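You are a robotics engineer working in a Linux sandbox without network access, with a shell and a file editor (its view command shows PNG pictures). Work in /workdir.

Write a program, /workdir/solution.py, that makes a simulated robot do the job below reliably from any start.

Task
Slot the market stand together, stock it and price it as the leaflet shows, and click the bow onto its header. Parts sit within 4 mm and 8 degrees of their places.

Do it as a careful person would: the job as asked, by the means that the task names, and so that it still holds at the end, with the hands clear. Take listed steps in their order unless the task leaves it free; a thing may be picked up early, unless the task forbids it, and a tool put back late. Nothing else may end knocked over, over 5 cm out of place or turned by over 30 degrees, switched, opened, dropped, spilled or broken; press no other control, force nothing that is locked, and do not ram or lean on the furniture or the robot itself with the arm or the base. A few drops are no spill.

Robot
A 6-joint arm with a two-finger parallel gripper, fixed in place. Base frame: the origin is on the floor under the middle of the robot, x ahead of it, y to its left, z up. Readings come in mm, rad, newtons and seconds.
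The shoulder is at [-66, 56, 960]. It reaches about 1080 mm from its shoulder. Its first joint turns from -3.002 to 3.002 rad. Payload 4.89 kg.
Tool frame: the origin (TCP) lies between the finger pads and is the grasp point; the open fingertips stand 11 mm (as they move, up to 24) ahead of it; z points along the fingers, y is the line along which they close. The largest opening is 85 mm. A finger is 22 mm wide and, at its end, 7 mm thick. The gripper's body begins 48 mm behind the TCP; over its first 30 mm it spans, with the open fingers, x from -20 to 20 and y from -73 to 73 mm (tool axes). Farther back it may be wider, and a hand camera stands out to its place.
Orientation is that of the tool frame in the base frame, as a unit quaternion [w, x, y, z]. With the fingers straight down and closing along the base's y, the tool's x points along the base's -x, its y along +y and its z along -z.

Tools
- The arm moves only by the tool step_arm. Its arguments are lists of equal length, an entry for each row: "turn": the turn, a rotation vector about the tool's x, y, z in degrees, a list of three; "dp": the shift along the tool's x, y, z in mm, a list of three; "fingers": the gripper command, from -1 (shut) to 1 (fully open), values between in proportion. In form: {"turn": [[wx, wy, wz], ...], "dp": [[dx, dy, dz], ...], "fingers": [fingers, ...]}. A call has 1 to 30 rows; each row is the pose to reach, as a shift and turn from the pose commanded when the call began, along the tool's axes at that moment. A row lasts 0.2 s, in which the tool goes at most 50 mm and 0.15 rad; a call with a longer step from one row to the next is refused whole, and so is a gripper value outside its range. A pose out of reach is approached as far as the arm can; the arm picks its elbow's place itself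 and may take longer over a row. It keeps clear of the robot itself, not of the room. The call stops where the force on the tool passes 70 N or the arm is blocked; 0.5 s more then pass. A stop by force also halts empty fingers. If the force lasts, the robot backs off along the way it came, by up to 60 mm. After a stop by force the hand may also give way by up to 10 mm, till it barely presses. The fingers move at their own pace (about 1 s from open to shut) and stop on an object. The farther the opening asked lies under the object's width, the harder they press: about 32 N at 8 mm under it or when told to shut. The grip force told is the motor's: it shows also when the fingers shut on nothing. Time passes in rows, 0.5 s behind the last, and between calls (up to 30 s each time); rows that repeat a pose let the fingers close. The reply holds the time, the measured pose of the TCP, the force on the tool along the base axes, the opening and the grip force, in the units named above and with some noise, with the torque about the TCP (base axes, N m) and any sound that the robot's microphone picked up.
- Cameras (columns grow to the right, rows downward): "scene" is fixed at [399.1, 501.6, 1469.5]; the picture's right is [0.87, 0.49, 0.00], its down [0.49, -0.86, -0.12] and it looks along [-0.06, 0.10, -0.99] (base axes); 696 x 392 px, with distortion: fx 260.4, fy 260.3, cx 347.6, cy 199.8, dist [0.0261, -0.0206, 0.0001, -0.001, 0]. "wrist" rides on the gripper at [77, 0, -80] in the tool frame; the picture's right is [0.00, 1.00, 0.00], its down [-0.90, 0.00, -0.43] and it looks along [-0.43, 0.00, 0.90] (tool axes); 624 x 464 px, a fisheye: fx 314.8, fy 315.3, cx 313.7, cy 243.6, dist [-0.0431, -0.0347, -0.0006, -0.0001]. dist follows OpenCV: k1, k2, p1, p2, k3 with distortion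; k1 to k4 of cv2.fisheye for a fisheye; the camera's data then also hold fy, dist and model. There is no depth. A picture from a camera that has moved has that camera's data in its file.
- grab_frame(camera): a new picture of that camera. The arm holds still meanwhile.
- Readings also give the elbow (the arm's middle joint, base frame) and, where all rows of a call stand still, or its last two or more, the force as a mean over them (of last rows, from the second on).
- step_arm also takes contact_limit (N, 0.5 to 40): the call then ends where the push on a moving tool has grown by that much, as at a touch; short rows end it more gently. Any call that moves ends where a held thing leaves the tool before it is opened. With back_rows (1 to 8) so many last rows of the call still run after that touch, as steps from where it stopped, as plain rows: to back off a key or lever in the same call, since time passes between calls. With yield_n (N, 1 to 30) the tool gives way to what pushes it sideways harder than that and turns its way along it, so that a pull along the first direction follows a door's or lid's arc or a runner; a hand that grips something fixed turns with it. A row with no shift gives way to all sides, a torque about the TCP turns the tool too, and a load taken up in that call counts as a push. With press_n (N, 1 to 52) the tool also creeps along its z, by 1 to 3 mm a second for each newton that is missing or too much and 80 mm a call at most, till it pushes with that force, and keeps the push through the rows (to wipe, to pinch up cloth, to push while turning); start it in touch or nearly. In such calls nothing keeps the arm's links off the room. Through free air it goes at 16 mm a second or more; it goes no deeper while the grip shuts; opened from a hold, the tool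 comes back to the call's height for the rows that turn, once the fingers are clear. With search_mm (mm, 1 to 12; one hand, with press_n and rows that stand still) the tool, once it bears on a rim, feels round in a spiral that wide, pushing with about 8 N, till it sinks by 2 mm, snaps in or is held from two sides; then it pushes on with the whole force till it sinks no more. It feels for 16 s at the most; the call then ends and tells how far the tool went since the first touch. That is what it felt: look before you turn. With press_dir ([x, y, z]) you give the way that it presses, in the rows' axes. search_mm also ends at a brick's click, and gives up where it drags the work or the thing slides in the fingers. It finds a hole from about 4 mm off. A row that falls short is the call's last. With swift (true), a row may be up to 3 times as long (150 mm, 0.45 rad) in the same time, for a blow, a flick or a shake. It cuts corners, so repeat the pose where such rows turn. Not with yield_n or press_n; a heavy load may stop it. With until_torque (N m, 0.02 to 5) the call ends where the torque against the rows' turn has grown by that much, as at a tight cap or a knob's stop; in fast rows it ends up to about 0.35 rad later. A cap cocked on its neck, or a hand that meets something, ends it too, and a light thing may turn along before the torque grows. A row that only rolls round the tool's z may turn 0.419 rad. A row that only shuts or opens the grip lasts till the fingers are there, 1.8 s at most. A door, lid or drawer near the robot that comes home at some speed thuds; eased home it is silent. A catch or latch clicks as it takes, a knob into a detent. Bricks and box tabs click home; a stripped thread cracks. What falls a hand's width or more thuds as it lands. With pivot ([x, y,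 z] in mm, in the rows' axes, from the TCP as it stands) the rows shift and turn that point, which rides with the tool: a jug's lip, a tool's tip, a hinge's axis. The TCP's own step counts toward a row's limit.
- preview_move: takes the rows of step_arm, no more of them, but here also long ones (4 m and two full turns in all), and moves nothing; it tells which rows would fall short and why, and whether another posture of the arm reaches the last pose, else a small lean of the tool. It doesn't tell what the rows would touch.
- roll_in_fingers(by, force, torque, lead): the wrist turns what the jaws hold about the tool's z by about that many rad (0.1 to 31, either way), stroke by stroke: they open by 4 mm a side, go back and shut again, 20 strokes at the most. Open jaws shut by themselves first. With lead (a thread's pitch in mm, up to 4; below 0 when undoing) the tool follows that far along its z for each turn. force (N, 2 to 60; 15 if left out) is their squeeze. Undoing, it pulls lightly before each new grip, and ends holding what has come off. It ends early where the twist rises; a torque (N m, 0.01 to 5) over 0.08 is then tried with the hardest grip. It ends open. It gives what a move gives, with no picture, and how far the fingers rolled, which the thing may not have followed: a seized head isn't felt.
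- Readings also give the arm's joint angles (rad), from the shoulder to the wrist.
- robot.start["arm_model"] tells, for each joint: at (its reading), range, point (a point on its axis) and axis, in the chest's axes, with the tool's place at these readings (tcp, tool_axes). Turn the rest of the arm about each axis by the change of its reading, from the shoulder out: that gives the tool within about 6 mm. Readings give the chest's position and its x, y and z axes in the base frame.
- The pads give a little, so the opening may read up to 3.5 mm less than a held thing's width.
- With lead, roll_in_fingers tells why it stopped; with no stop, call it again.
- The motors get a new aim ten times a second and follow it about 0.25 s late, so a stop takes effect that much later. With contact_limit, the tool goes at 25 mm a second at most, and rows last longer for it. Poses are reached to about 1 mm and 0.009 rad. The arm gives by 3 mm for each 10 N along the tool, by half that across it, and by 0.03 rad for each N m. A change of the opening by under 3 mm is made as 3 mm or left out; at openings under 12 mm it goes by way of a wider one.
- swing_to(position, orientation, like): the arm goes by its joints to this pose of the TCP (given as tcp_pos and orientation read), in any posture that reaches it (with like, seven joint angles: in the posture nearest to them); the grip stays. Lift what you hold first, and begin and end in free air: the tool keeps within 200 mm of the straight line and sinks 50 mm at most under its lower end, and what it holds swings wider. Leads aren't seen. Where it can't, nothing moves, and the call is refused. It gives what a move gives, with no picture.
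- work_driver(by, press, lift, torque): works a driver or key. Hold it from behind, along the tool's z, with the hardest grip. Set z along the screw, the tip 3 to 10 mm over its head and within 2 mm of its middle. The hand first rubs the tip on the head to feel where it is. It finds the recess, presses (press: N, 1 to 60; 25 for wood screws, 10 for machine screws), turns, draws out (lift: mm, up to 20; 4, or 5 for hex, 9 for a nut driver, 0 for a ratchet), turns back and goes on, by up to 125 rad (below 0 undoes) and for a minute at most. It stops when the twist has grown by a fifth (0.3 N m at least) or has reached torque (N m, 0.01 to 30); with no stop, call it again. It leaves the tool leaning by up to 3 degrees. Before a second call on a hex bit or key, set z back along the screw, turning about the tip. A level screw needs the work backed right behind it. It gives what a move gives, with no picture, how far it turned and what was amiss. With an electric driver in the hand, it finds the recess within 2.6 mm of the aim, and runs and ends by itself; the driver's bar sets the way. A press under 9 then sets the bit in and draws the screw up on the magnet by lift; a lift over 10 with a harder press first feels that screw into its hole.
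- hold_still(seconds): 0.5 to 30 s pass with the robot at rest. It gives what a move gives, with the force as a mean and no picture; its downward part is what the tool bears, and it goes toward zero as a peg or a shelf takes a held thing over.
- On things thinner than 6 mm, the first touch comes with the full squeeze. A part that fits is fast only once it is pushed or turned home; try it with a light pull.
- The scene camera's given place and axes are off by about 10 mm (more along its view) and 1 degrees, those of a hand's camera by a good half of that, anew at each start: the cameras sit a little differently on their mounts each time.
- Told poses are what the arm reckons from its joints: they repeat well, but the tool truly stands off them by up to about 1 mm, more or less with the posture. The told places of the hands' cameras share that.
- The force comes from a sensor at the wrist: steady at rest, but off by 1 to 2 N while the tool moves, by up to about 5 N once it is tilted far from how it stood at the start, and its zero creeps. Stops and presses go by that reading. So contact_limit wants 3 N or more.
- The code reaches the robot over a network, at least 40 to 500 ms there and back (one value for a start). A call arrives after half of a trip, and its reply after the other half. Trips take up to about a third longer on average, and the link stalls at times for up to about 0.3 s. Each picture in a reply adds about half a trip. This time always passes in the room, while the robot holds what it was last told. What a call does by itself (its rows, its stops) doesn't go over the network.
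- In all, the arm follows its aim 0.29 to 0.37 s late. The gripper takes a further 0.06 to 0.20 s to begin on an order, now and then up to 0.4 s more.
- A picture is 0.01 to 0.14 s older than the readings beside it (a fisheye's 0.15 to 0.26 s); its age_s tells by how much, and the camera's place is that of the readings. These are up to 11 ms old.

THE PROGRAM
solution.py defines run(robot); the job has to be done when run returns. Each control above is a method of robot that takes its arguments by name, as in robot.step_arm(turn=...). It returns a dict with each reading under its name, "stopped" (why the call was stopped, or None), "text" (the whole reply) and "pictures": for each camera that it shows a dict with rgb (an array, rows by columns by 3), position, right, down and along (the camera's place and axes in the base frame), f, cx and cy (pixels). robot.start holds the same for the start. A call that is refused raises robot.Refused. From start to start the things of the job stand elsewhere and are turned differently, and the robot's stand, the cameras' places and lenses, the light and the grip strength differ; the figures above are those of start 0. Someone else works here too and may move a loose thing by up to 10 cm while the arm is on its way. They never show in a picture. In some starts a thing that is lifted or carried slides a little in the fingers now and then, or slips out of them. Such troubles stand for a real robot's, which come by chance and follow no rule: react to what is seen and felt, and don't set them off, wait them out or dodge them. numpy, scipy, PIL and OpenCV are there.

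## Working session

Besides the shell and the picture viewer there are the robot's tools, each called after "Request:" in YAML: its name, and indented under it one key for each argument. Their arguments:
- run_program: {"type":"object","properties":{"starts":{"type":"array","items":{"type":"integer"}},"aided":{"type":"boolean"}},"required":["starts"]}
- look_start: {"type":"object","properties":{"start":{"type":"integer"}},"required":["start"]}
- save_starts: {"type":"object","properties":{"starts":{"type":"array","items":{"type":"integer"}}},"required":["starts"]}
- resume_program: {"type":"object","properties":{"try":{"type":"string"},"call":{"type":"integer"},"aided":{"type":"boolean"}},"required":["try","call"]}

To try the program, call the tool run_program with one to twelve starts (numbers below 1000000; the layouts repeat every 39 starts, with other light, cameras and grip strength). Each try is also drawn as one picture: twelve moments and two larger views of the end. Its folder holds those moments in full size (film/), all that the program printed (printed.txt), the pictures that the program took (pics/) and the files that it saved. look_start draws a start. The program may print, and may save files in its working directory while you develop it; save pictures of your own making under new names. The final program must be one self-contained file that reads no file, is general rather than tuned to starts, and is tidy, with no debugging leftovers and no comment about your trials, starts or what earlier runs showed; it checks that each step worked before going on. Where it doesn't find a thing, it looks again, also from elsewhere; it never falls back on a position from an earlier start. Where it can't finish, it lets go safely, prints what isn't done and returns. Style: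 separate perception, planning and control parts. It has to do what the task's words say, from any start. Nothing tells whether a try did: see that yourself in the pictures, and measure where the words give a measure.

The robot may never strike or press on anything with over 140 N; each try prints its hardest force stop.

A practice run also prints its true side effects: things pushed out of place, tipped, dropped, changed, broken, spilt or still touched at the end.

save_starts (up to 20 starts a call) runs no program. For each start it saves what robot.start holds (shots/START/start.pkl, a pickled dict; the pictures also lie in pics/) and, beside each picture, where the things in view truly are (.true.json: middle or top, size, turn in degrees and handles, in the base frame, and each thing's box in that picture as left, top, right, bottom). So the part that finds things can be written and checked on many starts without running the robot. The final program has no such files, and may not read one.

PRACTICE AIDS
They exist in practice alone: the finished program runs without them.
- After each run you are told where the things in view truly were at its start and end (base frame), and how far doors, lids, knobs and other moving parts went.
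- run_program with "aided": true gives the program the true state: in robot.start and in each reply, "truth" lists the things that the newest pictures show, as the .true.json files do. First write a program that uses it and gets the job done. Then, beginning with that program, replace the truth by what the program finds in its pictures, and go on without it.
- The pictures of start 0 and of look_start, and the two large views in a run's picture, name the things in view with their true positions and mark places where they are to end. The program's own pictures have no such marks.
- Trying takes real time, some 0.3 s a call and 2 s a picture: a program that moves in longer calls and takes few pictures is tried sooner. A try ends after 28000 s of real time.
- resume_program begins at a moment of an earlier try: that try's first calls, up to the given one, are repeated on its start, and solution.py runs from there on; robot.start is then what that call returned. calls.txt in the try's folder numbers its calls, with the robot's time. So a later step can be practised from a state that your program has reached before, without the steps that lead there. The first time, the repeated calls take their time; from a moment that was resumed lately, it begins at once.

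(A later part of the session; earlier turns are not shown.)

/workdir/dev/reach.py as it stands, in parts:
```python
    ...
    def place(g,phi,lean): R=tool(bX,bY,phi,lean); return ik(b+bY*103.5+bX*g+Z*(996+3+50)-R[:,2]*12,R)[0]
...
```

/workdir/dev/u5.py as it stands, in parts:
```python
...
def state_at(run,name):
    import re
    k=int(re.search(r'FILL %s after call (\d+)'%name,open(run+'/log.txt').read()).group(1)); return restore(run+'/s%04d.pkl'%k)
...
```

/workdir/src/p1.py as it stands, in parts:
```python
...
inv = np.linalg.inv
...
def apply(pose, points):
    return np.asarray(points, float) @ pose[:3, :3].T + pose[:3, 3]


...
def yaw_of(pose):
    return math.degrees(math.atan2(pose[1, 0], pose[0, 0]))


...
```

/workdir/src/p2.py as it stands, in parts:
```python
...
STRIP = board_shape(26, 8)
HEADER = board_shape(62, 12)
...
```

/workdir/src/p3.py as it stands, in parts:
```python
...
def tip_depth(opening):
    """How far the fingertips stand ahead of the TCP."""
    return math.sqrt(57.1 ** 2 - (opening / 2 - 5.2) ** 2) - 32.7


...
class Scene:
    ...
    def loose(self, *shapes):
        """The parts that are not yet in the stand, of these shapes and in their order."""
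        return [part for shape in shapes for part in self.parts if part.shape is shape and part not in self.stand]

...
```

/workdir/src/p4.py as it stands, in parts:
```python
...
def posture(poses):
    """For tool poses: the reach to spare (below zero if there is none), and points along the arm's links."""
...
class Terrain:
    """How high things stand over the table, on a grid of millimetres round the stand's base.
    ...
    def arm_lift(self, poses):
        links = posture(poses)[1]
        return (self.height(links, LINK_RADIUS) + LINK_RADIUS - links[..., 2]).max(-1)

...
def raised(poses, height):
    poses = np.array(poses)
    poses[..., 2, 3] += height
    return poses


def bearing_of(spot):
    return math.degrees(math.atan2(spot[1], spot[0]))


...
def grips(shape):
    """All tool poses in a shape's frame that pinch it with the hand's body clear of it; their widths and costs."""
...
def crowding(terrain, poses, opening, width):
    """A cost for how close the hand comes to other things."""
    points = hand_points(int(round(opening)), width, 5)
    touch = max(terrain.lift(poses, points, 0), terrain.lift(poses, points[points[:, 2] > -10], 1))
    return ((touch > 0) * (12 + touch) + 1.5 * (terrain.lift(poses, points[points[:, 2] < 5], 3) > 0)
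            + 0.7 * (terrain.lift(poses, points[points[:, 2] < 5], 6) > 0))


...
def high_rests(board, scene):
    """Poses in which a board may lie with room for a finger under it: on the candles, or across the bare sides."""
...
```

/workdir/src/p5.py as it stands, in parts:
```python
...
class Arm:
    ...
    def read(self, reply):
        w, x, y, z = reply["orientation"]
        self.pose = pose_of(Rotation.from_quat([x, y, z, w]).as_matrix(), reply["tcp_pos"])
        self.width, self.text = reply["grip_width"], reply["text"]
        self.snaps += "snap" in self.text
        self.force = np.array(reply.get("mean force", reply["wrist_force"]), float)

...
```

```bash
cd /workdir && sed -n 1,345p src/p6.py
```

```text
class Worker:
    """Looks, takes, carries and seats, keeping the scene up to date."""

    def __init__(self, robot):
        self.robot, self.arm, self.scene = robot, Arm(robot), Scene()
        self.held = self.grip = self.gripped = self.origin = self.tray_home = None
        self.tried, self.upset = [], False

    def terrain(self, *without):
        scene = self.scene
        return Terrain(scene, [thing for thing in scene.things if thing is not self.held and thing not in without])

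    # ---- moving and looking ----

    def check_grip(self, stopped=None):
        """Keeps the held part's pose up to date; the fingertips draw it along as their opening changes."""
        part, width = self.held, self.arm.width
        if part is None:
            return
        if "left the tool" in (stopped or "") or width < self.gripped - 5 - HANDLING[part.shape].give:
            raise Setback("it has slid in the fingers" if self.caught() else "it slipped out of the fingers")
        self.grip, self.gripped = self.grip @ shift(0, 0, tip_depth(self.gripped) - tip_depth(width)), width
        part.pose = self.arm.pose @ inv(self.grip)

    def caught(self):
        """Whether the fingers have got hold of a slipping part again; if so, it is taken to hang by its top."""
        arm, part = self.arm, self.held
        part.pose, self.held, self.upset = arm.pose @ inv(self.grip), None, True
        note('DROP', part.name, show(part.pose, self.scene.base.pose))  #DEV
        arm.rows([arm.aim] * 4)
        if arm.width < 1.2 or part.shape is BOW and (coverage(part, [self.look()], self.scene.things) or 0) < 0.4:
            self.scene.lose(part)
            return False
        above = apply(part.pose, part.shape.skin)[:, 2].max() - apply(arm.pose, tip_depth(arm.width) * Z)[2]
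        part.pose = raised(part.pose, -np.clip(above - 12, 0, 35))
        self.held, self.grip, self.gripped = part, inv(part.pose) @ arm.pose, arm.width
        return True

    def go(self, poses, stride=30, **options):
        stopped = self.arm.follow(poses, stride, **options)
        self.check_grip(stopped)
        if stopped and "as much as was asked" not in stopped:
            raise Setback(stopped)
        return bool(stopped)

    def travel(self, goal, opening=85):
        """Takes the empty hand over everything to a pose, with the fingers at the narrower of their two openings."""
        arm, terrain, narrower = self.arm, self.terrain(), min(self.arm.width, opening)
        path = route(arm.aim, goal, terrain, narrower)
        if path is None:
            note('SET withdrawal', posture(arm.aim)[0], posture(goal)[0])  #DEV
            self.go([plan_withdrawal(arm.aim, terrain, arm.width)], 6, contact_limit=5)
        for margin in (12, 7, 4):
            path = route(arm.aim, goal, terrain, narrower, margin) if path is None else path
        if path is None:
            raise Setback("there is no free way")
        change = 1 if opening < arm.width else -1
        self.go(path[:change], 45)
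        if abs(opening - arm.opening) > 1:
            arm.set_fingers(opening)
        self.go(path[change:], 45)

    def carry(self, goal):
        """Takes the held part over everything to a tool pose.

        It goes in short stages, after each of which it has to feel the same,
        and comes down at the end as gently as if it might touch.
        """
        arm, terrain, load = self.arm, self.terrain(), apply(inv(self.grip), self.held.shape.skin)
        for sag in (14, 7, 0):
            path = route(arm.aim, goal, terrain, arm.width, 5, load, sag)
            if path is not None:
                break
        else:
            raise Setback("there is no free way")
        self.go(path[:1], 14)
        for stage in np.array_split(path[:-1], 1 + len(path) // 4):
            before = arm.force
            self.go(stage, 24)
            if np.linalg.norm((arm.force - before)[:2]) > 3:
                self.go(stage[::-1], 24)
                raise Setback("it met something on the way")
        if self.go(path[-1:], 6, contact_limit=8):
            raise Setback("it met something on the way")

    def look(self):
        self.arm.settle()
        self.check_grip()
        data = self.robot.grab_frame(camera="wrist")["pictures"]["wrist"]
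        return Picture(data, self.scene.camera, self.arm.pose, self.arm.width)

    def look_at(self, views):
        """Pictures from those of the views (as viewpoint takes them) that the arm can take."""
        pictures = []
        for view in views:
            pose = viewpoint(self.terrain(), *view)
            if pose is not None:
                with contextlib.suppress(Setback):
                    self.travel(pose)
                pictures.append(self.look())
        if not pictures:
            raise Setback("there is no place to look from")
        return pictures

    def overview(self, bearing):
        """Pictures from high above the table, on both sides of a bearing; and a frame on the table there."""
        pictures = []
        for side in (18, 0, -18):
            ends = np.linspace(*[np.r_[math.hypot(*p[:2, 3]), bearing_of(p[:3, 3]), p[2, 3], attitude(p)]
                                 for p in (self.arm.aim, lookout(bearing + side))], 9)[1:]
            arc = np.array([apply(turn(Z, yaw), (out, 0, z)) for out, yaw, z in ends[:, :3]])
            self.go(attitude_poses(arc, ends[:, 3:]), 45)
            pictures.append(self.look())
        return pictures, facing(table_spot(bearing))

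    def stand_clear(self):
        """Takes the hand high above everything."""
        if self.scene.base.pose is None:
            self.arm.opening = 85
            self.go([at_height(self.arm.aim, max(self.arm.aim[2, 3], 1150))])
        else:
            self.travel(lookout(bearing_of(self.scene.base.middle)))

    def look_at_tray(self):
        return self.look_at([(apply(self.scene.tray.pose, (30, y, 20)), *view)
                             for y, *view in ((-10, 400, 0, 15), (-30, 400, -60, 10), (-60, 330, 0, 30))])

    def survey(self, aside):
        """Finds the kit, calibrates the camera on it, and finds its parts; the first views are turned so far aside."""
        self.stand_clear()
        self.scene = scene = Scene()
        watch = self.robot.start["pictures"]["scene"]
        aimed = watch["position"] + watch["along"] * (TABLE - watch["position"][2]) / watch["along"][2]
        for further in (0, 35, -35, 70, -70):
            bearing = float(np.clip(bearing_of(aimed) + further, -120, 120))
            pictures, frame = self.overview(bearing + aside)
            if scene.find_base_and_tray(pictures, frame):
                break
        else:
            raise Setback("the base and the tray were not found")
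        if abs(bearing_of(scene.base.middle) - bearing) > 12:
            pictures, frame = self.overview(bearing_of(scene.base.middle) + aside)
            scene.find_base_and_tray(pictures, frame)
        base, tray = scene.base.pose, scene.tray.pose
        on_tray = self.look_at_tray()
        on_base = self.look_at([(apply(base, (0, 0, 18)), 380, -80, 5), (apply(base, (-40, -20, 18)), 290, 0, 15),
                                (apply(base, (-40, -20, 18)), 340, 70, 5), (apply(base, (-150, 160, 50)), 380, 0, 50)])
        calibrate(scene.camera, pictures + on_tray + on_base, [scene.base, scene.tray], scene.things)
        note('calibrate', show(scene.camera.mount))  #DEV
        scene.find_shelves(pictures + on_tray + on_base)
        shelves = [part for part in scene.loose(SHELF) if part.pose is not None]
        if not shelves:
            raise Setback("the shelves were not found")
        among = np.mean([shelf.middle for shelf in shelves], 0)
        on_shelves = self.look_at([(among, 330, 0, 15), (among, 330, 70, 10)])
        scene.find_shelves(on_base + on_shelves)
        shelves = [part for part in scene.loose(SHELF) if part.pose is not None]
        support = calibrate(scene.camera, on_tray + on_base + on_shelves, [scene.base] + shelves, scene.things)
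        note('calibrate', support, show(scene.camera.mount), len(shelves))  #DEV
        if support < 0.55:
            raise Setback("the camera could not be calibrated")
        balance_white(scene.camera, on_base + on_shelves, shelves, scene.things)
        scene.find_leaflet(pictures + on_tray + on_base + on_shelves)
        if not scene.find_tray(on_tray) or distance(scene.tray.pose, tray) > 60:
            scene.find_tray(pictures + on_tray)
            on_tray = self.look_at_tray()
            if not scene.find_tray(on_tray):
                raise Setback("the tray was not found")
        terrain = self.terrain(*scene.parts)
        for part in scene.loose(SIDE, HEADER, STRIP, CARD, BOW, CANDLE, FIZZER, LOTION):
            scene.search(part, on_tray + on_base * (part.shape is SIDE), terrain, scene.tray.middle, 260)
        for part in scene.parts:
            part.astray = part.pose is None
        self.tray_home = scene.tray.pose

    def find(self, part):
        """Looks for a part that isn't where it was expected: near there first, then all over the table."""
        scene, last = self.scene, part.pose
        near = scene.tray.middle if last is None else part.middle
        near[2] = self.terrain(part).height(near).clip(TABLE, TABLE + 120)
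        across = [apply(scene.base.pose, (x, -30, 20)) for x in (-300, 0, 300)]
        for views, centre, reach in (([(near, 330, 0, 15), (near, 330, -50, 5), (near, 300, 50, 35)], near, 200),
                                     ([(spot, 420, 0, 25) for spot in across], across[1], 650),
                                     ([(spot, 380, 70, 0) for spot in across[::-1]], across[1], 650)):
            pictures = self.look_at(views)
            tray = scene.tray.pose
            scene.follow(scene.tray_load, pictures, 30)
            self.upset |= distance(tray, scene.tray.pose) > 4
            scene.audit(pictures, part)
            part.pose, part.astray = None, False
            terrain = self.terrain(*(other for other in scene.loose(*PLAY) if other.shape.small))
            if scene.search(part, pictures, terrain, centre, reach, last):
                spot, span, found = part.middle, 220 if part.shape.small else 300, part.pose
                pictures = self.look_at([(spot, span, 0, 5), (spot, span, 0, 10, -35), (spot, span, 0, 45),
                                         (spot, span, 0, 10, 35)])
                if scene.search(part, pictures, terrain, spot, 60, found):
                    return

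    def round_up(self, wanted=()):
        """Finds the parts that are astray, and those of the wanted ones that are missing or lie at a slant."""
        for part in [*wanted, *(part for part in self.scene.parts if part not in wanted)]:
            if part.astray or part in wanted and (part.pose is None or lean_of(part.pose) > 15):
                self.find(part)

    # ---- taking and putting ----

    def take(self, part, plan):
        """Brings the fingers round a part and shuts them on it."""
        arm, scene = self.arm, self.scene
        note('MOVE', part.name, 'cost %.1f' % plan.cost, apply(plan.grip, [0, 0, tip_depth(plan.width)]).round(), plan.lean, plan.opening, attitude(plan.goal @ plan.grip).round())  #DEV

        def grasp():
            return part.pose @ leaning(plan.lean) @ plan.grip

        def over(height):
            return shift(height * way_out(part.pose @ plan.grip)) @ grasp()

        planned = grasp()
        self.tried.append(planned)
        rise = self.terrain().lift(planned, hand_points(int(plan.opening), plan.width), 8)
        rise = float(max(min(rise + 25 * abs(planned[2, 1]), 45), rise, 20))
        self.travel(over(rise), plan.opening)
        above = self.look()
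        if not scene.confirm(part, [above]):
            scene.lose(part)
            raise Setback("it is not where it was seen")
        if distance(grasp(), planned) > 8 or scene.audit([above], part):
            raise Setback("things have been moved")
        self.go([over(rise - 3)])
        self.go([grasp()], 6, contact_limit=5)
        if distance(arm.pose, grasp()) > 4:
            self.back_out(part, rise, "the fingers met something")
        close, planned = self.look(), grasp()
        if not scene.confirm(part, [close], 0.6) or distance(grasp(), planned) > 4:
            self.back_out(part, rise, "it has been moved")
        scene.confirm(part, [above, close], 0.4)
        self.close_on(part, plan, rise)

    def close_on(self, part, plan, rise):
        arm, give, grasp = self.arm, HANDLING[part.shape].give, part.pose @ leaning(plan.lean) @ plan.grip
        arm.opening = plan.width if give else 0
        arm.rows([grasp])
        arm.settle()
        note('  gripped', part.name, arm.width, show(arm.pose, grasp))  #DEV
        if not max(plan.width - 5, 0.8) < arm.width < plan.width + 3 + give:
            arm.set_fingers(plan.opening)
            self.back_out(part, rise, "the fingers did not get it")
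        off = inv(grasp) @ arm.pose
        self.grip = plan.grip @ twist(np.r_[off[:3, 3], rotation_between(np.eye(4), off)] * (1, 0, 1, 0, 1, 0))
        self.held, self.gripped, self.origin = part, arm.width, part.pose

    def drag_to_brink(self, card):
        """Drags a lying card under the fingertips till its foot overhangs the tray's edge; returns the frame there."""
        arm, scene, terrain = self.arm, self.scene, self.terrain(card)
        along = plan_brink(scene.tray, terrain)
        if along is None:
            raise Setback("it lies flat, and there is no way to take it")
        lying = turn(X, -90) @ turn(Z, 180 * (card.pose[2, 1] > 0)) @ shift(-CARD.middle)
        for attempt in range(7):
            edge = brink(scene.tray, along)
            start, goal = lying_frame(card), edge @ shift(0, CARD.middle[2] - 6, TRAY.solids[0, 5] + 1)
            aside, short, _ = (inv(goal) @ start)[:3, 3]
            note('  brink', show(start, goal))  #DEV
            if attempt and abs(short) < 1 and abs(aside) < 8 and angle(start, goal) < 2.5:
                return edge @ shift(aside, 0, 0)
            way = plan_drag(start, goal, terrain)
            self.travel(raised(way[0], 14), 22)
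            arm.settle()
            self.lower(raised(way[0], -3), 3)
            self.go([arm.aim] * 3 + [at_height(pose, arm.aim[2, 3]) for pose in way[1:]], 5, press_n=4)
            self.go([raised(arm.aim, 14)])
            self.travel(astride(edge, 1, 50, 48), 48)
            pictures, card.astray = [self.look()], True
            scene.confirm(scene.tray, pictures, 0.7)
            if not scene.search(card, pictures, terrain, goal[:3, 3], 60, goal @ lying):
                break
            card.pose = at_height(lying_frame(card), goal[2, 3]) @ lying
            if fit([card], pictures, scene.things, (2, 2, 0, 0, 0, 2)) < 0.55:
                break
        raise Setback("it does not follow the fingers")

    def tip_up(self, card, place):
        """Takes a card that lies on the tray by its faces; returns the plan to go on with.

        One fingertip presses its overhanging foot down beside the tray, which stands it up between the fingers.
        """
        arm, edge = self.arm, self.drag_to_brink(card)
        standing = edge @ shift(0, -1.5, 0) @ turn(Z, 180 * (card.pose[2, 1] > 0))
        plan = plan_move(card, standing, goals_in(place), self.terrain(card), along=edge[:3, 1])
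        if plan is None:
            raise Setback("it lies flat, and there is no way to take it")
        for out in (0.7, -0.5, 2):
            self.go([astride(edge, out, 15, 48)])
            arm.settle()
            self.go([astride(edge, out, 3, 48)], 1.5, contact_limit=5)
            note('  tip', out, show(arm.pose, astride(edge, out, 3, 48)), arm.force)  #DEV
            if arm.pose[2, 3] < astride(edge, out, 4, 48)[2, 3]:
                break
            self.go([astride(edge, out, 15, 48)], 1.5)
            self.scene.confirm(card, [self.look()])
        else:
            self.back_out(card, 20, "it does not tip up")
        for opening in range(44, 27, -4):
            arm.rows([astride(edge, out, 3, opening)] * 2)
            arm.set_fingers(opening)
        self.go([astride(edge, out + 2, 3, 28), astride(edge, 12, 11, 28, 0)], 2)
        arm.set_fingers(14)
        card.pose, card.astray = standing, False
        self.go([standing @ plan.grip], 4)
        self.close_on(card, plan, 30)
        self.origin = self.scene.racks(CARD)[0]
        return plan

    def back_out(self, part, rise, reason):
        self.scene.lose(part)
        self.go([shift(rise * way_out(self.arm.pose)) @ self.arm.pose])
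        raise Setback(reason)

    def let_go(self, part):
        self.held = None
        self.arm.set_fingers(release_opening(self.arm.width + HANDLING[part.shape].give))
        self.arm.follow([shift(20 * way_out(self.arm.aim)) @ self.arm.aim], 10)

    def lower(self, goal, force):
        """Goes straight down till the push has grown by so much; returns the height left above the goal."""
        self.go([at_height(self.arm.aim, goal[2, 3] - 3 - 0.3 * force)], 4, contact_limit=force)
        return self.arm.pose[2, 3] - goal[2, 3]

    def put_back(self):
        """Returns the held part to where it was taken from; failing that, sets it down where it is."""
        part, goal = self.held, self.origin @ self.grip
        try:
            self.carry(raised(goal, HANDLING[part.shape].entry + 8))
            if self.lower(raised(goal, -35), 4) > 38:
                self.wiggle(goal, 3 * goal[:3, 1], 4)
        except Setback:
            if self.held:
                self.arm.follow([at_height(self.arm.aim, TABLE)], 4, contact_limit=4)
        self.let_go(part)
        self.scene.lose(part)

    def wiggle(self, goal, way, force):
        """Presses down lightly while rocking to and fro; returns the height left above the goal."""
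        centre = at_height(goal, self.arm.aim[2, 3])
        poses = [shift(share * way) @ centre for share in (0, 0.5, 1, 0.5, 0, -0.5, -1, -0.5, 0)]
```

```bash
cd /workdir && sed -n 346,650p src/p6.py; cat dev/u5.py dev/mk.sh dev/final.sh dev/x_retry.py
```

```text
        self.check_grip(self.arm.rows(poses, press_n=force, press_dir=(-self.arm.aim[2, :3]).tolist()))
        return self.arm.pose[2, 3] - goal[2, 3]

    def sight(self, place=None, wary=False):
        """Measures the held part, and what it goes onto, in one picture; while wary, both have to show clearly.

        A card shows only its edge, which tells nothing.
        """
        picture, scene, part = self.look(), self.scene, self.held
        least = wary * (0.4 if part.shape is BOW else 0.3 if part.shape.walls else 0)
        if part.shape is not CARD and scene.fit_in_hand(part, picture, self.arm.width) < least:
            raise Setback("it has shifted in the fingers")
        self.grip = inv(part.pose) @ self.arm.pose
        if place:
            before = place.pose  #DEV
            if scene.track_stand([picture], 0.5) < 0.28 * wary:
                raise Setback("the stand is not where it was seen")
            for support in place.supports:
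                scene.confirm(support.part, [picture], 0.25)
            note('  place moved', show(place.pose, before))  #DEV

    def hover(self, goal, height):
        """Comes to rest over a goal, feeling its way there, and ends with a small step down."""
        if self.go([raised(goal, height + 1)], 6, contact_limit=6):
            self.go([raised(self.arm.aim, 6)], 6)
        self.arm.settle()
        self.go([raised(self.arm.aim, -1)])

    def seat(self, place, variant):
        """Feels the held part into its place and pushes it home."""
        handling = HANDLING[place.shape]
        across = [(0, 1.5), (0, -1.5)] + ([(3, 0), (-3, 0), (6, 0), (-6, 0)] if place.shape is CARD else
                                          [(1.5, 0), (-1.5, 0), (0, 3), (0, -3)])
        for attempt, (x, y) in enumerate([(0, 0), (0, 0), *across]):
            if attempt % 3 == 1:
                self.sight(place)
            goal = place.pose @ shift(x, y, 0) @ variant @ self.grip
            self.hover(goal, handling.entry + 4)
            left = self.lower(goal, 4)
            note('  seat', attempt, 'left %.1f' % left, self.arm.force)  #DEV
            if left < -3.5:
                raise Setback("there is nothing under it")
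            for way in (place.pose[:3, 1], place.pose[:3, 0]):
                if left > handling.home:
                    left = self.wiggle(goal, 2.5 * way, 4)
                    note('    wiggle %.1f' % left, self.arm.force)  #DEV
            if left < handling.home + 4.5:
                left = self.lower(goal, handling.push - 4)
                note('    firm %.1f' % left, self.arm.force)  #DEV
            if left < handling.home + 0.4 * attempt:
                return
            self.go([raised(self.arm.aim, max(handling.entry - left, 0) + 6)], 10)
        raise Setback("it does not go into its place")

    def click(self, place, variant):
        """Probes for the header's edge with the bow's clip, and pushes till the clip snaps.

        A picture tells least along its line of sight, so a clip that touches early is taken to be farther along that.
        """
        arm, handling, snaps = self.arm, HANDLING[BOW], self.arm.snaps
        for attempt, y in enumerate((0, 0, 0, 1.3, -1.3, 2.6, -2.6, 3.9, -3.9, 5.2, -5.2)):
            if attempt % 3 == 2:
                self.sight(place, True)
            goal = place.pose @ shift(0, y, 0) @ variant @ self.grip
            self.hover(goal, handling.entry + 4)
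            left = self.lower(goal, 3)
            note('  seat', attempt, 'left %.1f' % left, self.arm.force)  #DEV
            sight = unit((self.held.pose - arm.pose @ CAMERA_IN_TOOL)[:3, 3])
            if left > handling.entry + 1.5 and sight[2] < -0.4:
                self.grip = inv(shift(sight * (handling.entry - left) / sight[2]) @ self.held.pose) @ arm.pose
            elif handling.home < left < handling.entry - 1:
                left = self.wiggle(goal, 2 * place.pose[:3, 1], 4)
                note('    wiggle %.1f' % left, self.arm.force)  #DEV
            x = tip = 0
            for change in (0, 0, 1, -1, 2, -2) if left < handling.entry - 2 else ():
                if arm.snaps == snaps:
                    x, tip = (x, 10 * change) if left > 4.5 else (1.5 * change, tip)
                    spot = place.pose @ shift(x, y, 3) @ turn(X, tip) @ shift(0, 0, -3) @ variant @ self.grip
                    self.go([raised(arm.aim, 2), raised(spot, left + 2)], 4)
                    left = max(self.lower(spot, handling.push), 1)
                    note('    firm %.1f' % (self.arm.pose[2, 3] - spot[2, 3]), self.arm.force, 'click', x, tip)  #DEV
            if arm.snaps > snaps:
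                return
            self.go([raised(arm.aim, max(handling.entry - left, 0) + 6)], 10)
        raise Setback("it does not click on")

    def slide(self, handle, group, way):
        """Slides a group of things over the table by one of them."""
        plan = plan_move(handle, handle.pose, [(handle.pose, 0)], self.terrain(handle), self.tried)
        if plan is None:
            raise Setback("there is no way to take it")
        note('PULL', handle.name, way, 'cost %.1f' % plan.cost)  #DEV
        self.take(handle, plan)
        start, poses, self.held = self.arm.pose, [thing.pose for thing in group], None
        self.arm.follow([shift(way) @ start], 4, contact_limit=25)
        for thing, pose in zip(group, poses):
            thing.pose = shift((self.arm.pose - start)[:3, 3] * (1, 1, 0)) @ pose
        self.let_go(handle)
        spot = group[0].middle
        before = group[0].pose  #DEV
        pictures = self.look_at([(spot, 330, 0, 15), (spot, 330, -60, 10)])
        for scale in (4, 1):
            support = fit(group, pictures, self.scene.things, scale * np.array((1.5, 1.5, 0, 0, 0, 0.5)))
        note('  pulled', support, show(group[0].pose, poses[0]), show(group[0].pose, before))  #DEV
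        if support < 0.25 and not self.scene.follow(group, pictures, 60):
            raise Setback("it is not where it was slid to")

    def set_aside(self, part):
        """Takes a part that lies in the way to a free spot."""
        self.round_up([part])
        plan = part.pose is not None and plan_regrip(part, None, self.scene, self.terrain(part), self.tried)
        if not plan:
            raise Setback(f"the {part.name} is in the way")
        self.take(part, plan)
        self.deliver(part, plan, None, True)

    def bring_within_reach(self, place):
        """Before a place is filled, pulls the stand by a shelf or the tray by a card holder, if a board needs that."""
        scene, by_stand = self.scene, place.shape is SHELF
        wanted = next(other for other in scene.places if other.shape is (HEADER if by_stand else place.shape))
        boards, shelves = scene.loose(wanted.shape), [part for part in scene.stand if part.shape is SHELF]
        self.round_up(boards)
        if not boards or boards[0].pose is None or lean_of(boards[0].pose) > 15:
            return
        terrain = Terrain(scene, [scene.leaflet])
        stand, tray = plan_pulls(boards[0], wanted, terrain, (0, 20, 40) if by_stand and shelves else (0,))
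        if stand:
            self.slide(shelves[0], scene.stand, -stand * scene.base.pose[:3, 1])
        elif not by_stand and tray:
            for part in scene.before_tray(tray):
                self.persist(lambda _: self.set_aside(part), 2)
            self.slide(scene.tray, scene.tray_load, -tray * scene.tray.pose[:3, 1])

    def return_tray(self):
        way = (self.tray_home - self.scene.tray.pose)[:3, 3]
        if np.linalg.norm(way) > 30:
            self.round_up()
            self.slide(self.scene.tray, self.scene.tray_load, way)

    def deliver(self, part, plan, place, wary):
        """Puts the part just taken at the plan's goal, which is in a place or (with None) on a free spot."""
        entry, variant = HANDLING[part.shape].entry, place and inv(place.pose) @ plan.goal
        closing = self.arm.aim[:3, 1]
        self.go([shift(16 * unit(1.1 * Z - closing[2] * closing)) @ self.arm.aim], 6)
        self.sight()
        if part.shape.walls and distance(self.grip, plan.grip) > 11:
            raise Setback("it has slid in the fingers")
        over = raised(plan.goal @ self.grip, entry + 18)
        self.carry(over if posture(over)[0] > 4 else raised(over, -10))
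        self.sight(place, wary)
        if place is None:
            self.lower(plan.goal @ self.grip, 4)
        elif part.shape is BOW:
            self.click(place, variant)
        else:
            self.seat(place, variant)
        self.let_go(part)
        part.pose = place.pose @ variant if place else plan.goal

    def inspect(self, part, place):
        """Whether a part sits in its place, as seen from the front or, if that leaves a doubt, from more sides."""
        span = 200 if part.shape.small else 300
        scene, expected, pictures = self.scene, part.pose, []
        for views in ([(0, 40)], [(-60, 15), (50, 30)]):
            part.pose = expected
            pictures += self.look_at([(part.middle, span, *view) for view in views])
            scene.track_stand(pictures)
            misfit = scene.misfit(part, place, pictures)
            if misfit is not None and (misfit < 1 or part.shape is BOW):
                part.pose = expected
                scene.confirm(part, pictures, 0.4)
                scene.audit(pictures, part)
                return True
        if misfit is None:
            scene.lose(part)
        return False

    def straighten(self, card, place):
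        """Stands a card that leans in its slot upright, by closing the fingers round its top."""
        arm, lean = self.arm, rotation_between(place.pose, card.pose)[0]
        pose, opening = plan_straighten(place.pose @ shift(0, 0.8 * np.sign(lean), 0), self.terrain(card))
        if pose is None:
            raise Setback("it leans, and there is no way to take it")
        note('STRAIGHTEN', card.name, 'lean %.1f' % lean, opening, attitude(pose).round())  #DEV
        card.pose = place.pose
        self.travel(shift(25 * way_out(pose)) @ pose, 30)
        if not self.go([pose], 6, contact_limit=5):
            arm.settle()
            arm.set_fingers(14)
            arm.set_fingers(opening)
            self.let_go(card)

    def choose(self, place, parts):
        """The part to move next, its plan, and the place that this fills, unless it is only set down for a new grip."""
        goals = goals_in(place)
        moves = [(plan_move(part, part.pose, goals, self.terrain(part), self.tried), part, place) for part in parts]
        for part in parts:
            if all(plan is None or plan.cost > 9 for plan, *_ in moves):
                moves.append((plan_regrip(part, goals, self.scene, self.terrain(part), self.tried), part, None))
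        moves = [move for move in moves if move[0]]
        if not moves:
            raise Setback("there is no way to take it")
        return min(moves, key=lambda move: move[0].cost)

    def try_to_fill(self, place, wary):
        scene = self.scene
        parts = [part for part in scene.loose(place.shape) if part.colour == place.colour]
        self.round_up(parts)
        if self.upset:
            self.review()
        parts = [part for part in parts if part.pose is not None]
        if not parts:
            raise Setback("it was not found")
        for part in parts:
            if part.shape is not BOW and distance(part.pose, place.pose) < 3:
                if part.shape is CARD:
                    self.straighten(part, place)
                if self.inspect(part, place):
                    place.part = part
                    return
        part, target = parts[0], place
        if part.shape is CARD and lean_of(part.pose) > 60 and part in scene.tray_load:
            note('MOVE', part.name, 'TIP')  #DEV
            plan = self.tip_up(part, place)
        else:
            plan, part, target = self.choose(place, parts)
            self.take(part, plan)
        self.deliver(part, plan, target, wary)
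        if target and self.inspect(part, place):
            place.part = part

    def persist(self, step, tries, done=lambda: True):
        """Repeats a step, given the number of the try, till it is done; returns why it isn't, else None."""
        reasons = []
        for attempt in range(tries):
            try:
                step(attempt)
                if done():
                    return None
                reasons.append("it does not sit right")
            except Setback as setback:
                reasons.append(str(setback))
                if self.held:
                    self.upset = True
                    self.put_back()
            note('SET', reasons[-1])  #DEV
            if sum(reason.endswith(("not found", "no way to take it")) for reason in reasons) > 1:
                break
        return reasons[-1]

    def fill(self, place):
        """Gets a fitting part into a place; returns why that failed, else None."""
        self.tried = []
        if place.shape in (STRIP, HEADER) or place.name == "middle shelf":
            self.persist(lambda _: self.bring_within_reach(place), 2)
        return self.persist(lambda attempt: self.try_to_fill(place, attempt < 2), 8, lambda: place.part)

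    def review(self):
        """Looks the stand over from three sides, and inspects the parts on top that seem to have been upset."""
        scene, spot = self.scene, apply(self.scene.base.pose, (0, 0, 110))
        pictures = self.look_at([(spot, 300, -50, 20), (spot, 300, 40, 30), (spot, 300, 0, 50)])
        self.upset = not scene.follow(scene.stand, pictures, 120)
        if self.upset:
            raise Setback("the stand was not found")
        scene.track_stand(pictures, 2)
        bearing = [support for place in scene.places if place.part for support in place.supports]
        cover = self.terrain(*scene.stand)
        for place in scene.places:
            if place.part and place not in bearing and cover.height(place.part.middle) < place.part.middle[2]:
                part, expected = place.part, place.part.pose
                misfit, part.pose = scene.misfit(part, place, pictures), expected
                if (misfit is None or misfit > 0.9) and not self.inspect(part, place):
                    scene.lose(part)
        self.round_up()

    def build(self):
        """Fills the places in the leaflet's order, unless too many fail; returns what is left undone, and why."""
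        places, undone = self.scene.places, {}
        for _ in range(3):
            for _ in range(2 * len(places)):
                place = next((p for p in places if p.part is None and p.name not in undone), None)
                if place is None or len(undone) > 2:
                    break
                reason = self.fill(place) if all(s.part for s in place.supports) else "what it rests on is missing"
                if reason:
                    undone[place.name] = reason
            self.persist(lambda _: self.review(), 2)
            if undone or all(place.part for place in places):
                break
        self.persist(lambda _: self.return_tray(), 3)
        return {place.name: undone.get(place.name, "the work was broken off") for place in places if place.part is None}


def run(robot):
    worker = Worker(robot)
    reason = worker.persist(lambda attempt: worker.survey(-10 * attempt), 3)
    undone = {"the whole stand": reason} if reason else worker.build()
    worker.persist(lambda _: worker.stand_clear(), 2)
    for name, reason in undone.items():
        print(f"Not done: {name}, as {reason}.")
        note('SET not done', name, reason)  #DEV
exec(open('/workdir/dev/lib2.py').read())
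def restore(f):
    d=pickle.load(open(f,'rb')); d=d.get('state',d); c=Scene(); c.camera.mount,c.camera.white=d['mount'],d['white']
    for t,p in zip(c.things,d['poses']): t.pose=p
    for p,k in zip(c.places,d['placed']): p.part=None if k is None else c.parts[k]
    return c
def state_at(run,name):
    import re
    k=int(re.search(r'FILL %s after call (\d+)'%name,open(run+'/log.txt').read()).group(1)); return restore(run+'/s%04d.pkl'%k)
def desc(p,pose): return p and 'cost %.1f tip %s w%d open %.0f att %s->%s'%(p.cost,apply(p.grip,[0,0,tip_depth(p.width)]).round(),p.width,p.opening,attitude(pose@p.grip).round(),attitude(p.goal@p.grip).round())
def routed(c,part,pose,p,T):
    a=raised(pose@p.grip,16); o=raised(p.goal@p.grip,HANDLING[part.shape].entry+18); o=o if posture(o)[0]>4 else raised(o,-10)
    for sag in (14,7,0):
        r=route(a,o,T,p.width,5,apply(inv(p.grip),part.shape.skin),sag)
        if r is not None: return 'route %d top %.0f'%(len(r),r[:,2,3].max())
    return 'NO ROUTE'
if __name__=='__main__' and len(sys.argv)>1:
  for run in sys.argv[1:]:
    for name,shape,rel in (('header',HEADER,shift(-150,155,3)@turn(X,-90)),('name strip',STRIP,shift(-300,-30,21)@turn(X,90))):
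        c=state_at(run,name); part=c.loose(shape)[0]; place=next(p for p in c.places if p.shape is shape)
        part.pose=c.tray.pose@rel if shape is HEADER else c.tray.pose@shift(-150,160,3)@turn(X,-90)
        T=Terrain(c,[t for t in c.things if t is not part]); t=time.time()
        p=plan_regrip(part,goals_in(place),c,T,[]); print(run[-6:],name,'r=%.0f'%np.hypot(*part.middle[:2]),desc(p,part.pose),p and routed(c,part,part.pose,p,T),'%.1fs'%(time.time()-t))
        if p: q=plan_move(part,p.goal,goals_in(place),T); print('      then',desc(q,p.goal),routed(c,part,p.goal,q,T))
#!/bin/bash
# dev build: sources + optional experiment + recorder.  STATE=runs/X/sNNNN.pkl resumes, ONLY=regex limits places
cd /workdir; { cat src/p[1-9].py $@
[ -n "$STATE" ] && python - <<PY
import base64,pickle,re
d=pickle.load(open("$STATE",'rb')); d=d.get('state',d)
print("\n_STATE = %r\n_CALL0 = %d"%(base64.b64encode(pickle.dumps(d)).decode(), int("${CALL:-0}") or int(re.findall(r'(\d+)\.pkl',"$STATE")[0])))
PY
[ -n "$ONLY" ] && echo -e "\n_ONLY = '$ONLY'"
[ -n "$DROP" ] && echo -e "\n_DROP = '$DROP'\n_MAXDROP = ${MAXDROP:-99}"
cat dev/rec.py; } > solution.py; python -c "import ast;ast.parse(open('solution.py').read())"
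#!/bin/bash
# clean build: sources without the development lines
cd /workdir; cat src/p[1-9].py | grep -v '#DEV' | python -c "
import sys; open('solution.py','w').write(sys.stdin.read().rstrip()+'\n')"
python -c "import ast;ast.parse(open('/workdir/solution.py').read())"

_survey0 = Worker.survey
def _survey_twice(w, aside):
    _survey0(w, aside)
    if aside == 0 and w.robot.random.random() < 0.35:
        raise Setback("TEST of the survey's second try")
Worker.survey = _survey_twice
```

```bash
cd /workdir && cat dev/lib2.py dev/rec.py; grep -n "def rests" -A22 src/p3.py
```

```text
"""Offline replay of the survey from a run's pics/ folder (or its dev pickles)."""
import glob, json, sys, pickle, time, numpy as np
from PIL import Image
exec(''.join(open(f).read() for f in sorted(glob.glob('/workdir/src/p[1-9].py'))))
np.set_printoptions(suppress=True, precision=1, linewidth=200)
QUIET=False
def note(*a):
    if not QUIET: print(*a)
def show(T, ref=np.eye(4)):
    D = inv(ref) @ T; return '%s %s' % (D[:3, 3].round(1), rotation_between(np.eye(4), D).round(1))
def load(f):
    d=json.load(open(f[:-4]+'.json')); d={k:(np.array(v) if isinstance(v,list) else v) for k,v in d.items()}
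    d['rgb']=np.array(Image.open(f).convert('RGB')); return d
def pic(d, camera, opening=85):
    u,_,v=np.linalg.svd(np.column_stack([d['right'],d['down'],d['along']]))
    return Picture(d,camera,pose_of(u@v,d['position'])@inv(CAMERA_IN_TOOL),opening)
class Offline(Worker):
    def __init__(s, datas, scene_pic):
        s.scene=Scene(); s.held=None; s.datas=list(datas); s.pics=[]
        s.robot=type('R',(),dict(start={'pictures':{'scene':scene_pic}}))
        s.arm=type('A',(),dict(aim=shift(130,480,1090)@FINGERS_DOWN,opening=85,width=85,follow=lambda *a,**k:None))()
    def go(s,*a,**k): return False
    def travel(s,*a,**k): pass
    def look(s):
        s.pics.append(pic(s.datas.pop(0),s.scene.camera)); return s.pics[-1]


# ---- development recorder ----
import pickle as _pickle, re as _re, base64 as _b64, os as _os
_LOG = open('log.txt', 'w')
def note(*a):
    print(*a, file=_LOG); _LOG.flush()
np.set_printoptions(suppress=True, precision=1, linewidth=200)
def show(T, ref=np.eye(4)):
    D = inv(ref) @ T; return '%s %s' % (D[:3, 3].round(1), rotation_between(np.eye(4), D).round(1))
class _Recorder:
    def __init__(s, robot):
        s.r = robot; s.start = robot.start; s.Refused = robot.Refused; s.last = robot.start; s.n = 0; s.k = globals().get('_CALL0', 0)
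        s.f = open('steps.txt', 'w'); s.truth = robot.start.get('truth'); s.hook = globals().get('_HOOK')
        s.dropped = set(); s.random = np.random.default_rng(int(abs(robot.start['pictures']['wrist']['position'][0]) * 1000))
    def step_arm(s, **kw):
        if s.hook: kw = s.hook(s, kw) or kw
        w, drop = s.worker, False
        if w and w.held and '_DROP' in globals() and _re.search(_DROP, w.held.name) and w.held.name not in s.dropped and len(kw['dp']) > 3 \
                and 'contact_limit' not in kw and 'press_n' not in kw and s.random.random() < len(kw['dp']) / 22 and len(s.dropped) < globals().get('_MAXDROP', 99):
            k = int(s.random.integers(1, len(kw['dp']))); s.dropped.add(w.held.name); drop = True
            kw = {key: (v + v[-1:] * 4)[:k + 4] for key, v in kw.items()}; kw['fingers'][k:] = [min(1, (w.arm.width + 25) / 42.5 - 1)] * 4
        s.last = r = s.r.step_arm(**kw); s.k += 1
        if drop: r = dict(r, stopped='the held thing left the tool'); note('INDUCED', w.held.name)
        print(s.k, r['time'], 'rows', len(kw['dp']), np.round(kw['dp'][-1], 1), np.round(kw['turn'][-1], 1), round(kw['fingers'][-1], 2),
              {k: v for k, v in kw.items() if k not in ('dp', 'turn', 'fingers', 'press_dir')} or '', '->', r['tcp_pos'], r['wrist_force'], r['moment'], r['grip_width'], r['finger_force'], (r['stopped'] or '')[:50], np.round(r['joint angles'], 2).tolist(), r['elbow'], file=s.f, flush=True)
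        for l in r['text'].split('\n'):
            if not _re.match('hardest|stops so|time|tcp_pos|orient|wrist_force|moment|grip_w|finger_f|joint|elbow|chest|mean f', l) and 'changed by as much' not in l:
                note('!! call', s.k, r['time'], r['tcp_pos'], r['grip_width'], l[:200])
        return r
    def grab_frame(s, camera):
        r = s.r.grab_frame(camera=camera); s.k += 1
        w, x, y, z = s.last['orientation']; s.truth = r.get('truth')
        d = dict(r); d['pose'] = (np.array(s.last['tcp_pos']), Rotation.from_quat([x, y, z, w]).as_matrix(), s.last['grip_width'])
        if s.worker: d['state'] = _state(s.worker)
        _pickle.dump(d, open('p%03d.pkl' % s.n, 'wb')); note('   pic', s.n, 'call', s.k, 't', s.last['time']); s.n += 1
        return r
    worker = None
def _state(w):
    c = w.scene
    return dict(mount=c.camera.mount, white=c.camera.white, poses=[t.pose for t in c.things], opening=w.arm.opening, home=w.tray_home, astray=[t.astray for t in c.things],
                placed=[None if p.part is None else c.parts.index(p.part) for p in c.places],
                extra={k: v for k, v in vars(c).items() if k in globals().get('_KEEP', ('homes', 'clutter'))})
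def _restore(w, d):
    c = w.scene; c.camera.mount, c.camera.white, w.arm.opening = d['mount'], d['white'], d['opening']
    for t, p in zip(c.things, d['poses']): t.pose = p
    for p, k in zip(c.places, d['placed']): p.part = None if k is None else c.parts[k]
    w.tray_home = d.get('home', c.tray.pose)
    for t, a in zip(c.things, d.get('astray', ())): t.astray = a
_init, _fill, _survey = Worker.__init__, Worker.fill, Worker.survey
def _winit(w, robot):
    _init(w, robot); robot.worker = w
def _wfill(w, place):
    if not _re.search(globals().get('_ONLY', ''), place.name): return 'skipped'
    _pickle.dump(_state(w), open('s%04d.pkl' % w.robot.k, 'wb')); note('FILL', place.name, 'after call', w.robot.k)
    return _fill(w, place)
def _wsurvey(w, *a):
    if '_STATE' in globals(): _restore(w, _pickle.loads(_b64.b64decode(_STATE)))
    else: _survey(w, *a)
Worker.__init__, Worker.fill, Worker.survey = _winit, _wfill, _wsurvey
_review = Worker.review
def _wreview(w):
    if '_ONLY' not in globals(): note('final review'); _review(w)
Worker.review = _wreview
_run = run
def run(robot):
    import time, traceback
    t0 = time.process_time(); r = _Recorder(robot)
    try: _run(r)
    except Exception: note(traceback.format_exc()); print(traceback.format_exc()[-500:])
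    if r.worker: _pickle.dump(_state(r.worker), open('s%04d.pkl' % r.k, 'wb'))
    print('calls', r.k, 'pics', r.n, 'cpu', round(time.process_time() - t0), 'time', r.last['time'])
if '_ONLY' in globals():
    _build = Worker.build
    Worker.build = lambda w: {k: v for k, v in _build(w).items() if _re.search(_ONLY, k)}
324:def rests(shape, step=12):
325-    """The ways in which a shape may stand or lie on a level surface, with its middle over the origin."""
326-    tips = (0,) if shape is SHELF else (0, 90) if shape.walls else (-90, 90)
327-    poses = [turn(Z, yaw) @ turn(Y if shape is SIDE else X, tip) @ shift(-shape.middle)
328-             for tip in tips for yaw in range(0, 1 if shape.walls and not tip else 360, step)]
329-    return np.array([shift(0, 0, -apply(pose, shape.skin)[:, 2].min()) @ pose for pose in poses])
330-
331-
332-def lookup(pictures, maps, points):
333-    """The sum of what the pictures' maps hold at these points."""
334-    pixels = [picture.project(points).round().astype(int) for picture in pictures]
335-    return sum(image[at[..., 1].clip(0, len(image) - 1), at[..., 0].clip(0, len(image.T) - 1)]
336-               for image, at in zip(maps, pixels))
337-
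338-
339-def distinct(shape, poses, scores, count, gap):
340-    """The best poses that differ from each other."""
341-    scores, chosen = scores.copy(), []
342-    for _ in range(count):
343-        chosen.append(poses[scores.argmax()])
344-        scores[np.abs(apply_all(poses - chosen[-1], shape.spots[:8])).max((1, 2)) < gap] = -np.inf
345-    return np.array(chosen)
346-
```

```bash
cd /workdir && cat > dev/u6.py <<'EOF'
import sys
args=sys.argv[1:]; sys.argv=sys.argv[:1]
exec(open('/workdir/dev/u5.py').read())
for run in args:
    for name,shape in (('header',HEADER),('name strip',STRIP)):
        c=state_at(run,name); part=c.loose(shape)[0]; place=next(p for p in c.places if p.shape is shape)
        T=Terrain(c,[t for t in c.things if t is not part])
        G,W,C=grips(shape)
        print(run[-6:],name,'place r=%.0f'%np.hypot(*place.pose[:2,3]), 'yaw rel %.0f'%(yaw_of(place.pose)-bearing_of(place.pose[:3,3])+90), len(G))
        for pose in high_rests(shape,c):
            pick=pose@G; put=place.pose@G
            tl=lambda t: np.degrees(np.arccos(np.clip(-t[...,2,2],-1,1)))
            ok=(tl(pick)<=100)&(tl(put)<=100)&(W==6)
            sp1=posture(np.array([pick,raised(pick,45)]))[0].min(0); sp2=posture(np.array([put,raised(put,47)]))[0].min(0)
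            ok2=ok&(sp1>4); ok3=ok2&(sp2>4); ok4=ok3&(T.arm_lift(pick)<0); ok5=ok4&(T.arm_lift(put)<0)
            up=(inv(place.pose)@pose)[:3,2].round(), (inv(place.pose)@pose)[:3,1].round()
            best=[]
            for k in np.flatnonzero(ok5):
                best.append((crowding(T,pick[k],14,6),crowding(T,put[k],14,6),round(tl(pick[k])),round(tl(put[k])),apply(G[k],[0,0,tip_depth(6)]).round().tolist()))
            print('  up',up,ok.sum(),ok2.sum(),ok3.sum(),ok4.sum(),ok5.sum(),min(best) if best else None)
EOF
python3 dev/u6.py runs/063_start300133 runs/063_start300217 runs/063_start300258
```

```text
300133 header place r=833 yaw rel -12 5648
  up (array([0., 1., 0.]), array([ 0.,  0., -1.])) 656 8 8 0 0 None
  up (array([-0., -1.,  0.]), array([-0., -0., -1.])) 656 535 439 0 0 None
  up (array([-0., -1.,  0.]), array([0., 0., 1.])) 656 535 503 0 0 None
  up (array([0., 1., 0.]), array([-0., -0.,  1.])) 656 8 0 0 0 None
  up (array([0., 1., 0.]), array([ 0.,  0., -1.])) 656 8 8 8 8 (np.float64(70.44992226756877), np.float64(0.0), 90, 60, [52.0, 0.0, 40.0])
  up (array([-0., -1.,  0.]), array([-0., -0., -1.])) 656 538 456 0 0 None
  up (array([-0., -1.,  0.]), array([0., 0., 1.])) 656 538 494 0 0 None
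  up (array([0., 1., 0.]), array([-0., -0.,  1.])) 656 8 0 0 0 None
300133 name strip place r=631 yaw rel -16 6878
  up (array([-0.,  1.,  0.]), array([-0.,  0., -1.])) 1218 16 16 0 0 None
  up (array([ 0., -1.,  0.]), array([ 0., -0., -1.])) 1218 944 944 0 0 None
  up (array([ 0., -1.,  0.]), array([-0.,  0.,  1.])) 1218 944 944 0 0 None
  up (array([-0.,  1.,  0.]), array([ 0., -0.,  1.])) 1218 16 16 0 0 None
300217 header place r=824 yaw rel -10 5648
  up (array([0., 1., 0.]), array([ 0.,  0., -1.])) 656 12 12 0 0 None
  up (array([-0., -1.,  0.]), array([-0., -0., -1.])) 656 535 505 0 0 None
  up (array([-0., -1.,  0.]), array([0., 0., 1.])) 656 535 529 0 0 None
  up (array([0., 1., 0.]), array([-0., -0.,  1.])) 656 12 0 0 0 None
  up (array([0., 1., 0.]), array([ 0.,  0., -1.])) 656 8 8 8 8 (np.float64(70.44970153712843), np.float64(0.0), 90, 65, [52.0, 0.0, 48.0])
  up (array([-0., -1.,  0.]), array([-0., -0., -1.])) 656 534 518 0 0 None
  up (array([-0., -1.,  0.]), array([0., 0., 1.])) 656 534 526 0 0 None
  up (array([0., 1., 0.]), array([-0., -0.,  1.])) 656 8 0 0 0 None
300217 name strip place r=620 yaw rel -13 6878
  up (array([0., 1., 0.]), array([ 0.,  0., -1.])) 1218 23 23 0 0 None
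  up (array([-0., -1.,  0.]), array([-0., -0., -1.])) 1218 936 936 0 0 None
  up (array([-0., -1.,  0.]), array([0., 0., 1.])) 1218 936 936 0 0 None
  up (array([0., 1., 0.]), array([-0., -0.,  1.])) 1218 23 23 0 0 None
300258 header place r=787 yaw rel -14 5648
  up (array([0., 1., 0.]), array([ 0.,  0., -1.])) 656 50 50 0 0 None
  up (array([-0., -1.,  0.]), array([-0., -0., -1.])) 656 514 500 0 0 None
  up (array([-0., -1.,  0.]), array([0., 0., 1.])) 656 514 514 0 0 None
  up (array([0., 1., 0.]), array([-0., -0.,  1.])) 656 50 19 0 0 None
  up (array([0., 1., 0.]), array([ 0.,  0., -1.])) 656 56 56 18 18 (np.float64(70.44997539604829), np.float64(0.0), 90, 55, [53.0, 0.0, 40.0])
  up (array([-0., -1.,  0.]), array([-0., -0., -1.])) 656 521 517 0 0 None
  up (array([-0., -1.,  0.]), array([0., 0., 1.])) 656 521 521 0 0 None
  up (array([0., 1., 0.]), array([-0., -0.,  1.])) 656 56 23 0 0 None
300258 name strip place r=587 yaw rel -19 6878
  up (array([-0.,  1.,  0.]), array([-0.,  0., -1.])) 1218 135 135 0 0 None
  up (array([ 0., -1.,  0.]), array([ 0., -0., -1.])) 1218 902 902 0 0 None
  up (array([ 0., -1.,  0.]), array([-0.,  0.,  1.])) 1218 902 902 0 0 None
  up (array([-0.,  1.,  0.]), array([ 0., -0.,  1.])) 1218 135 135 0 0 None
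```

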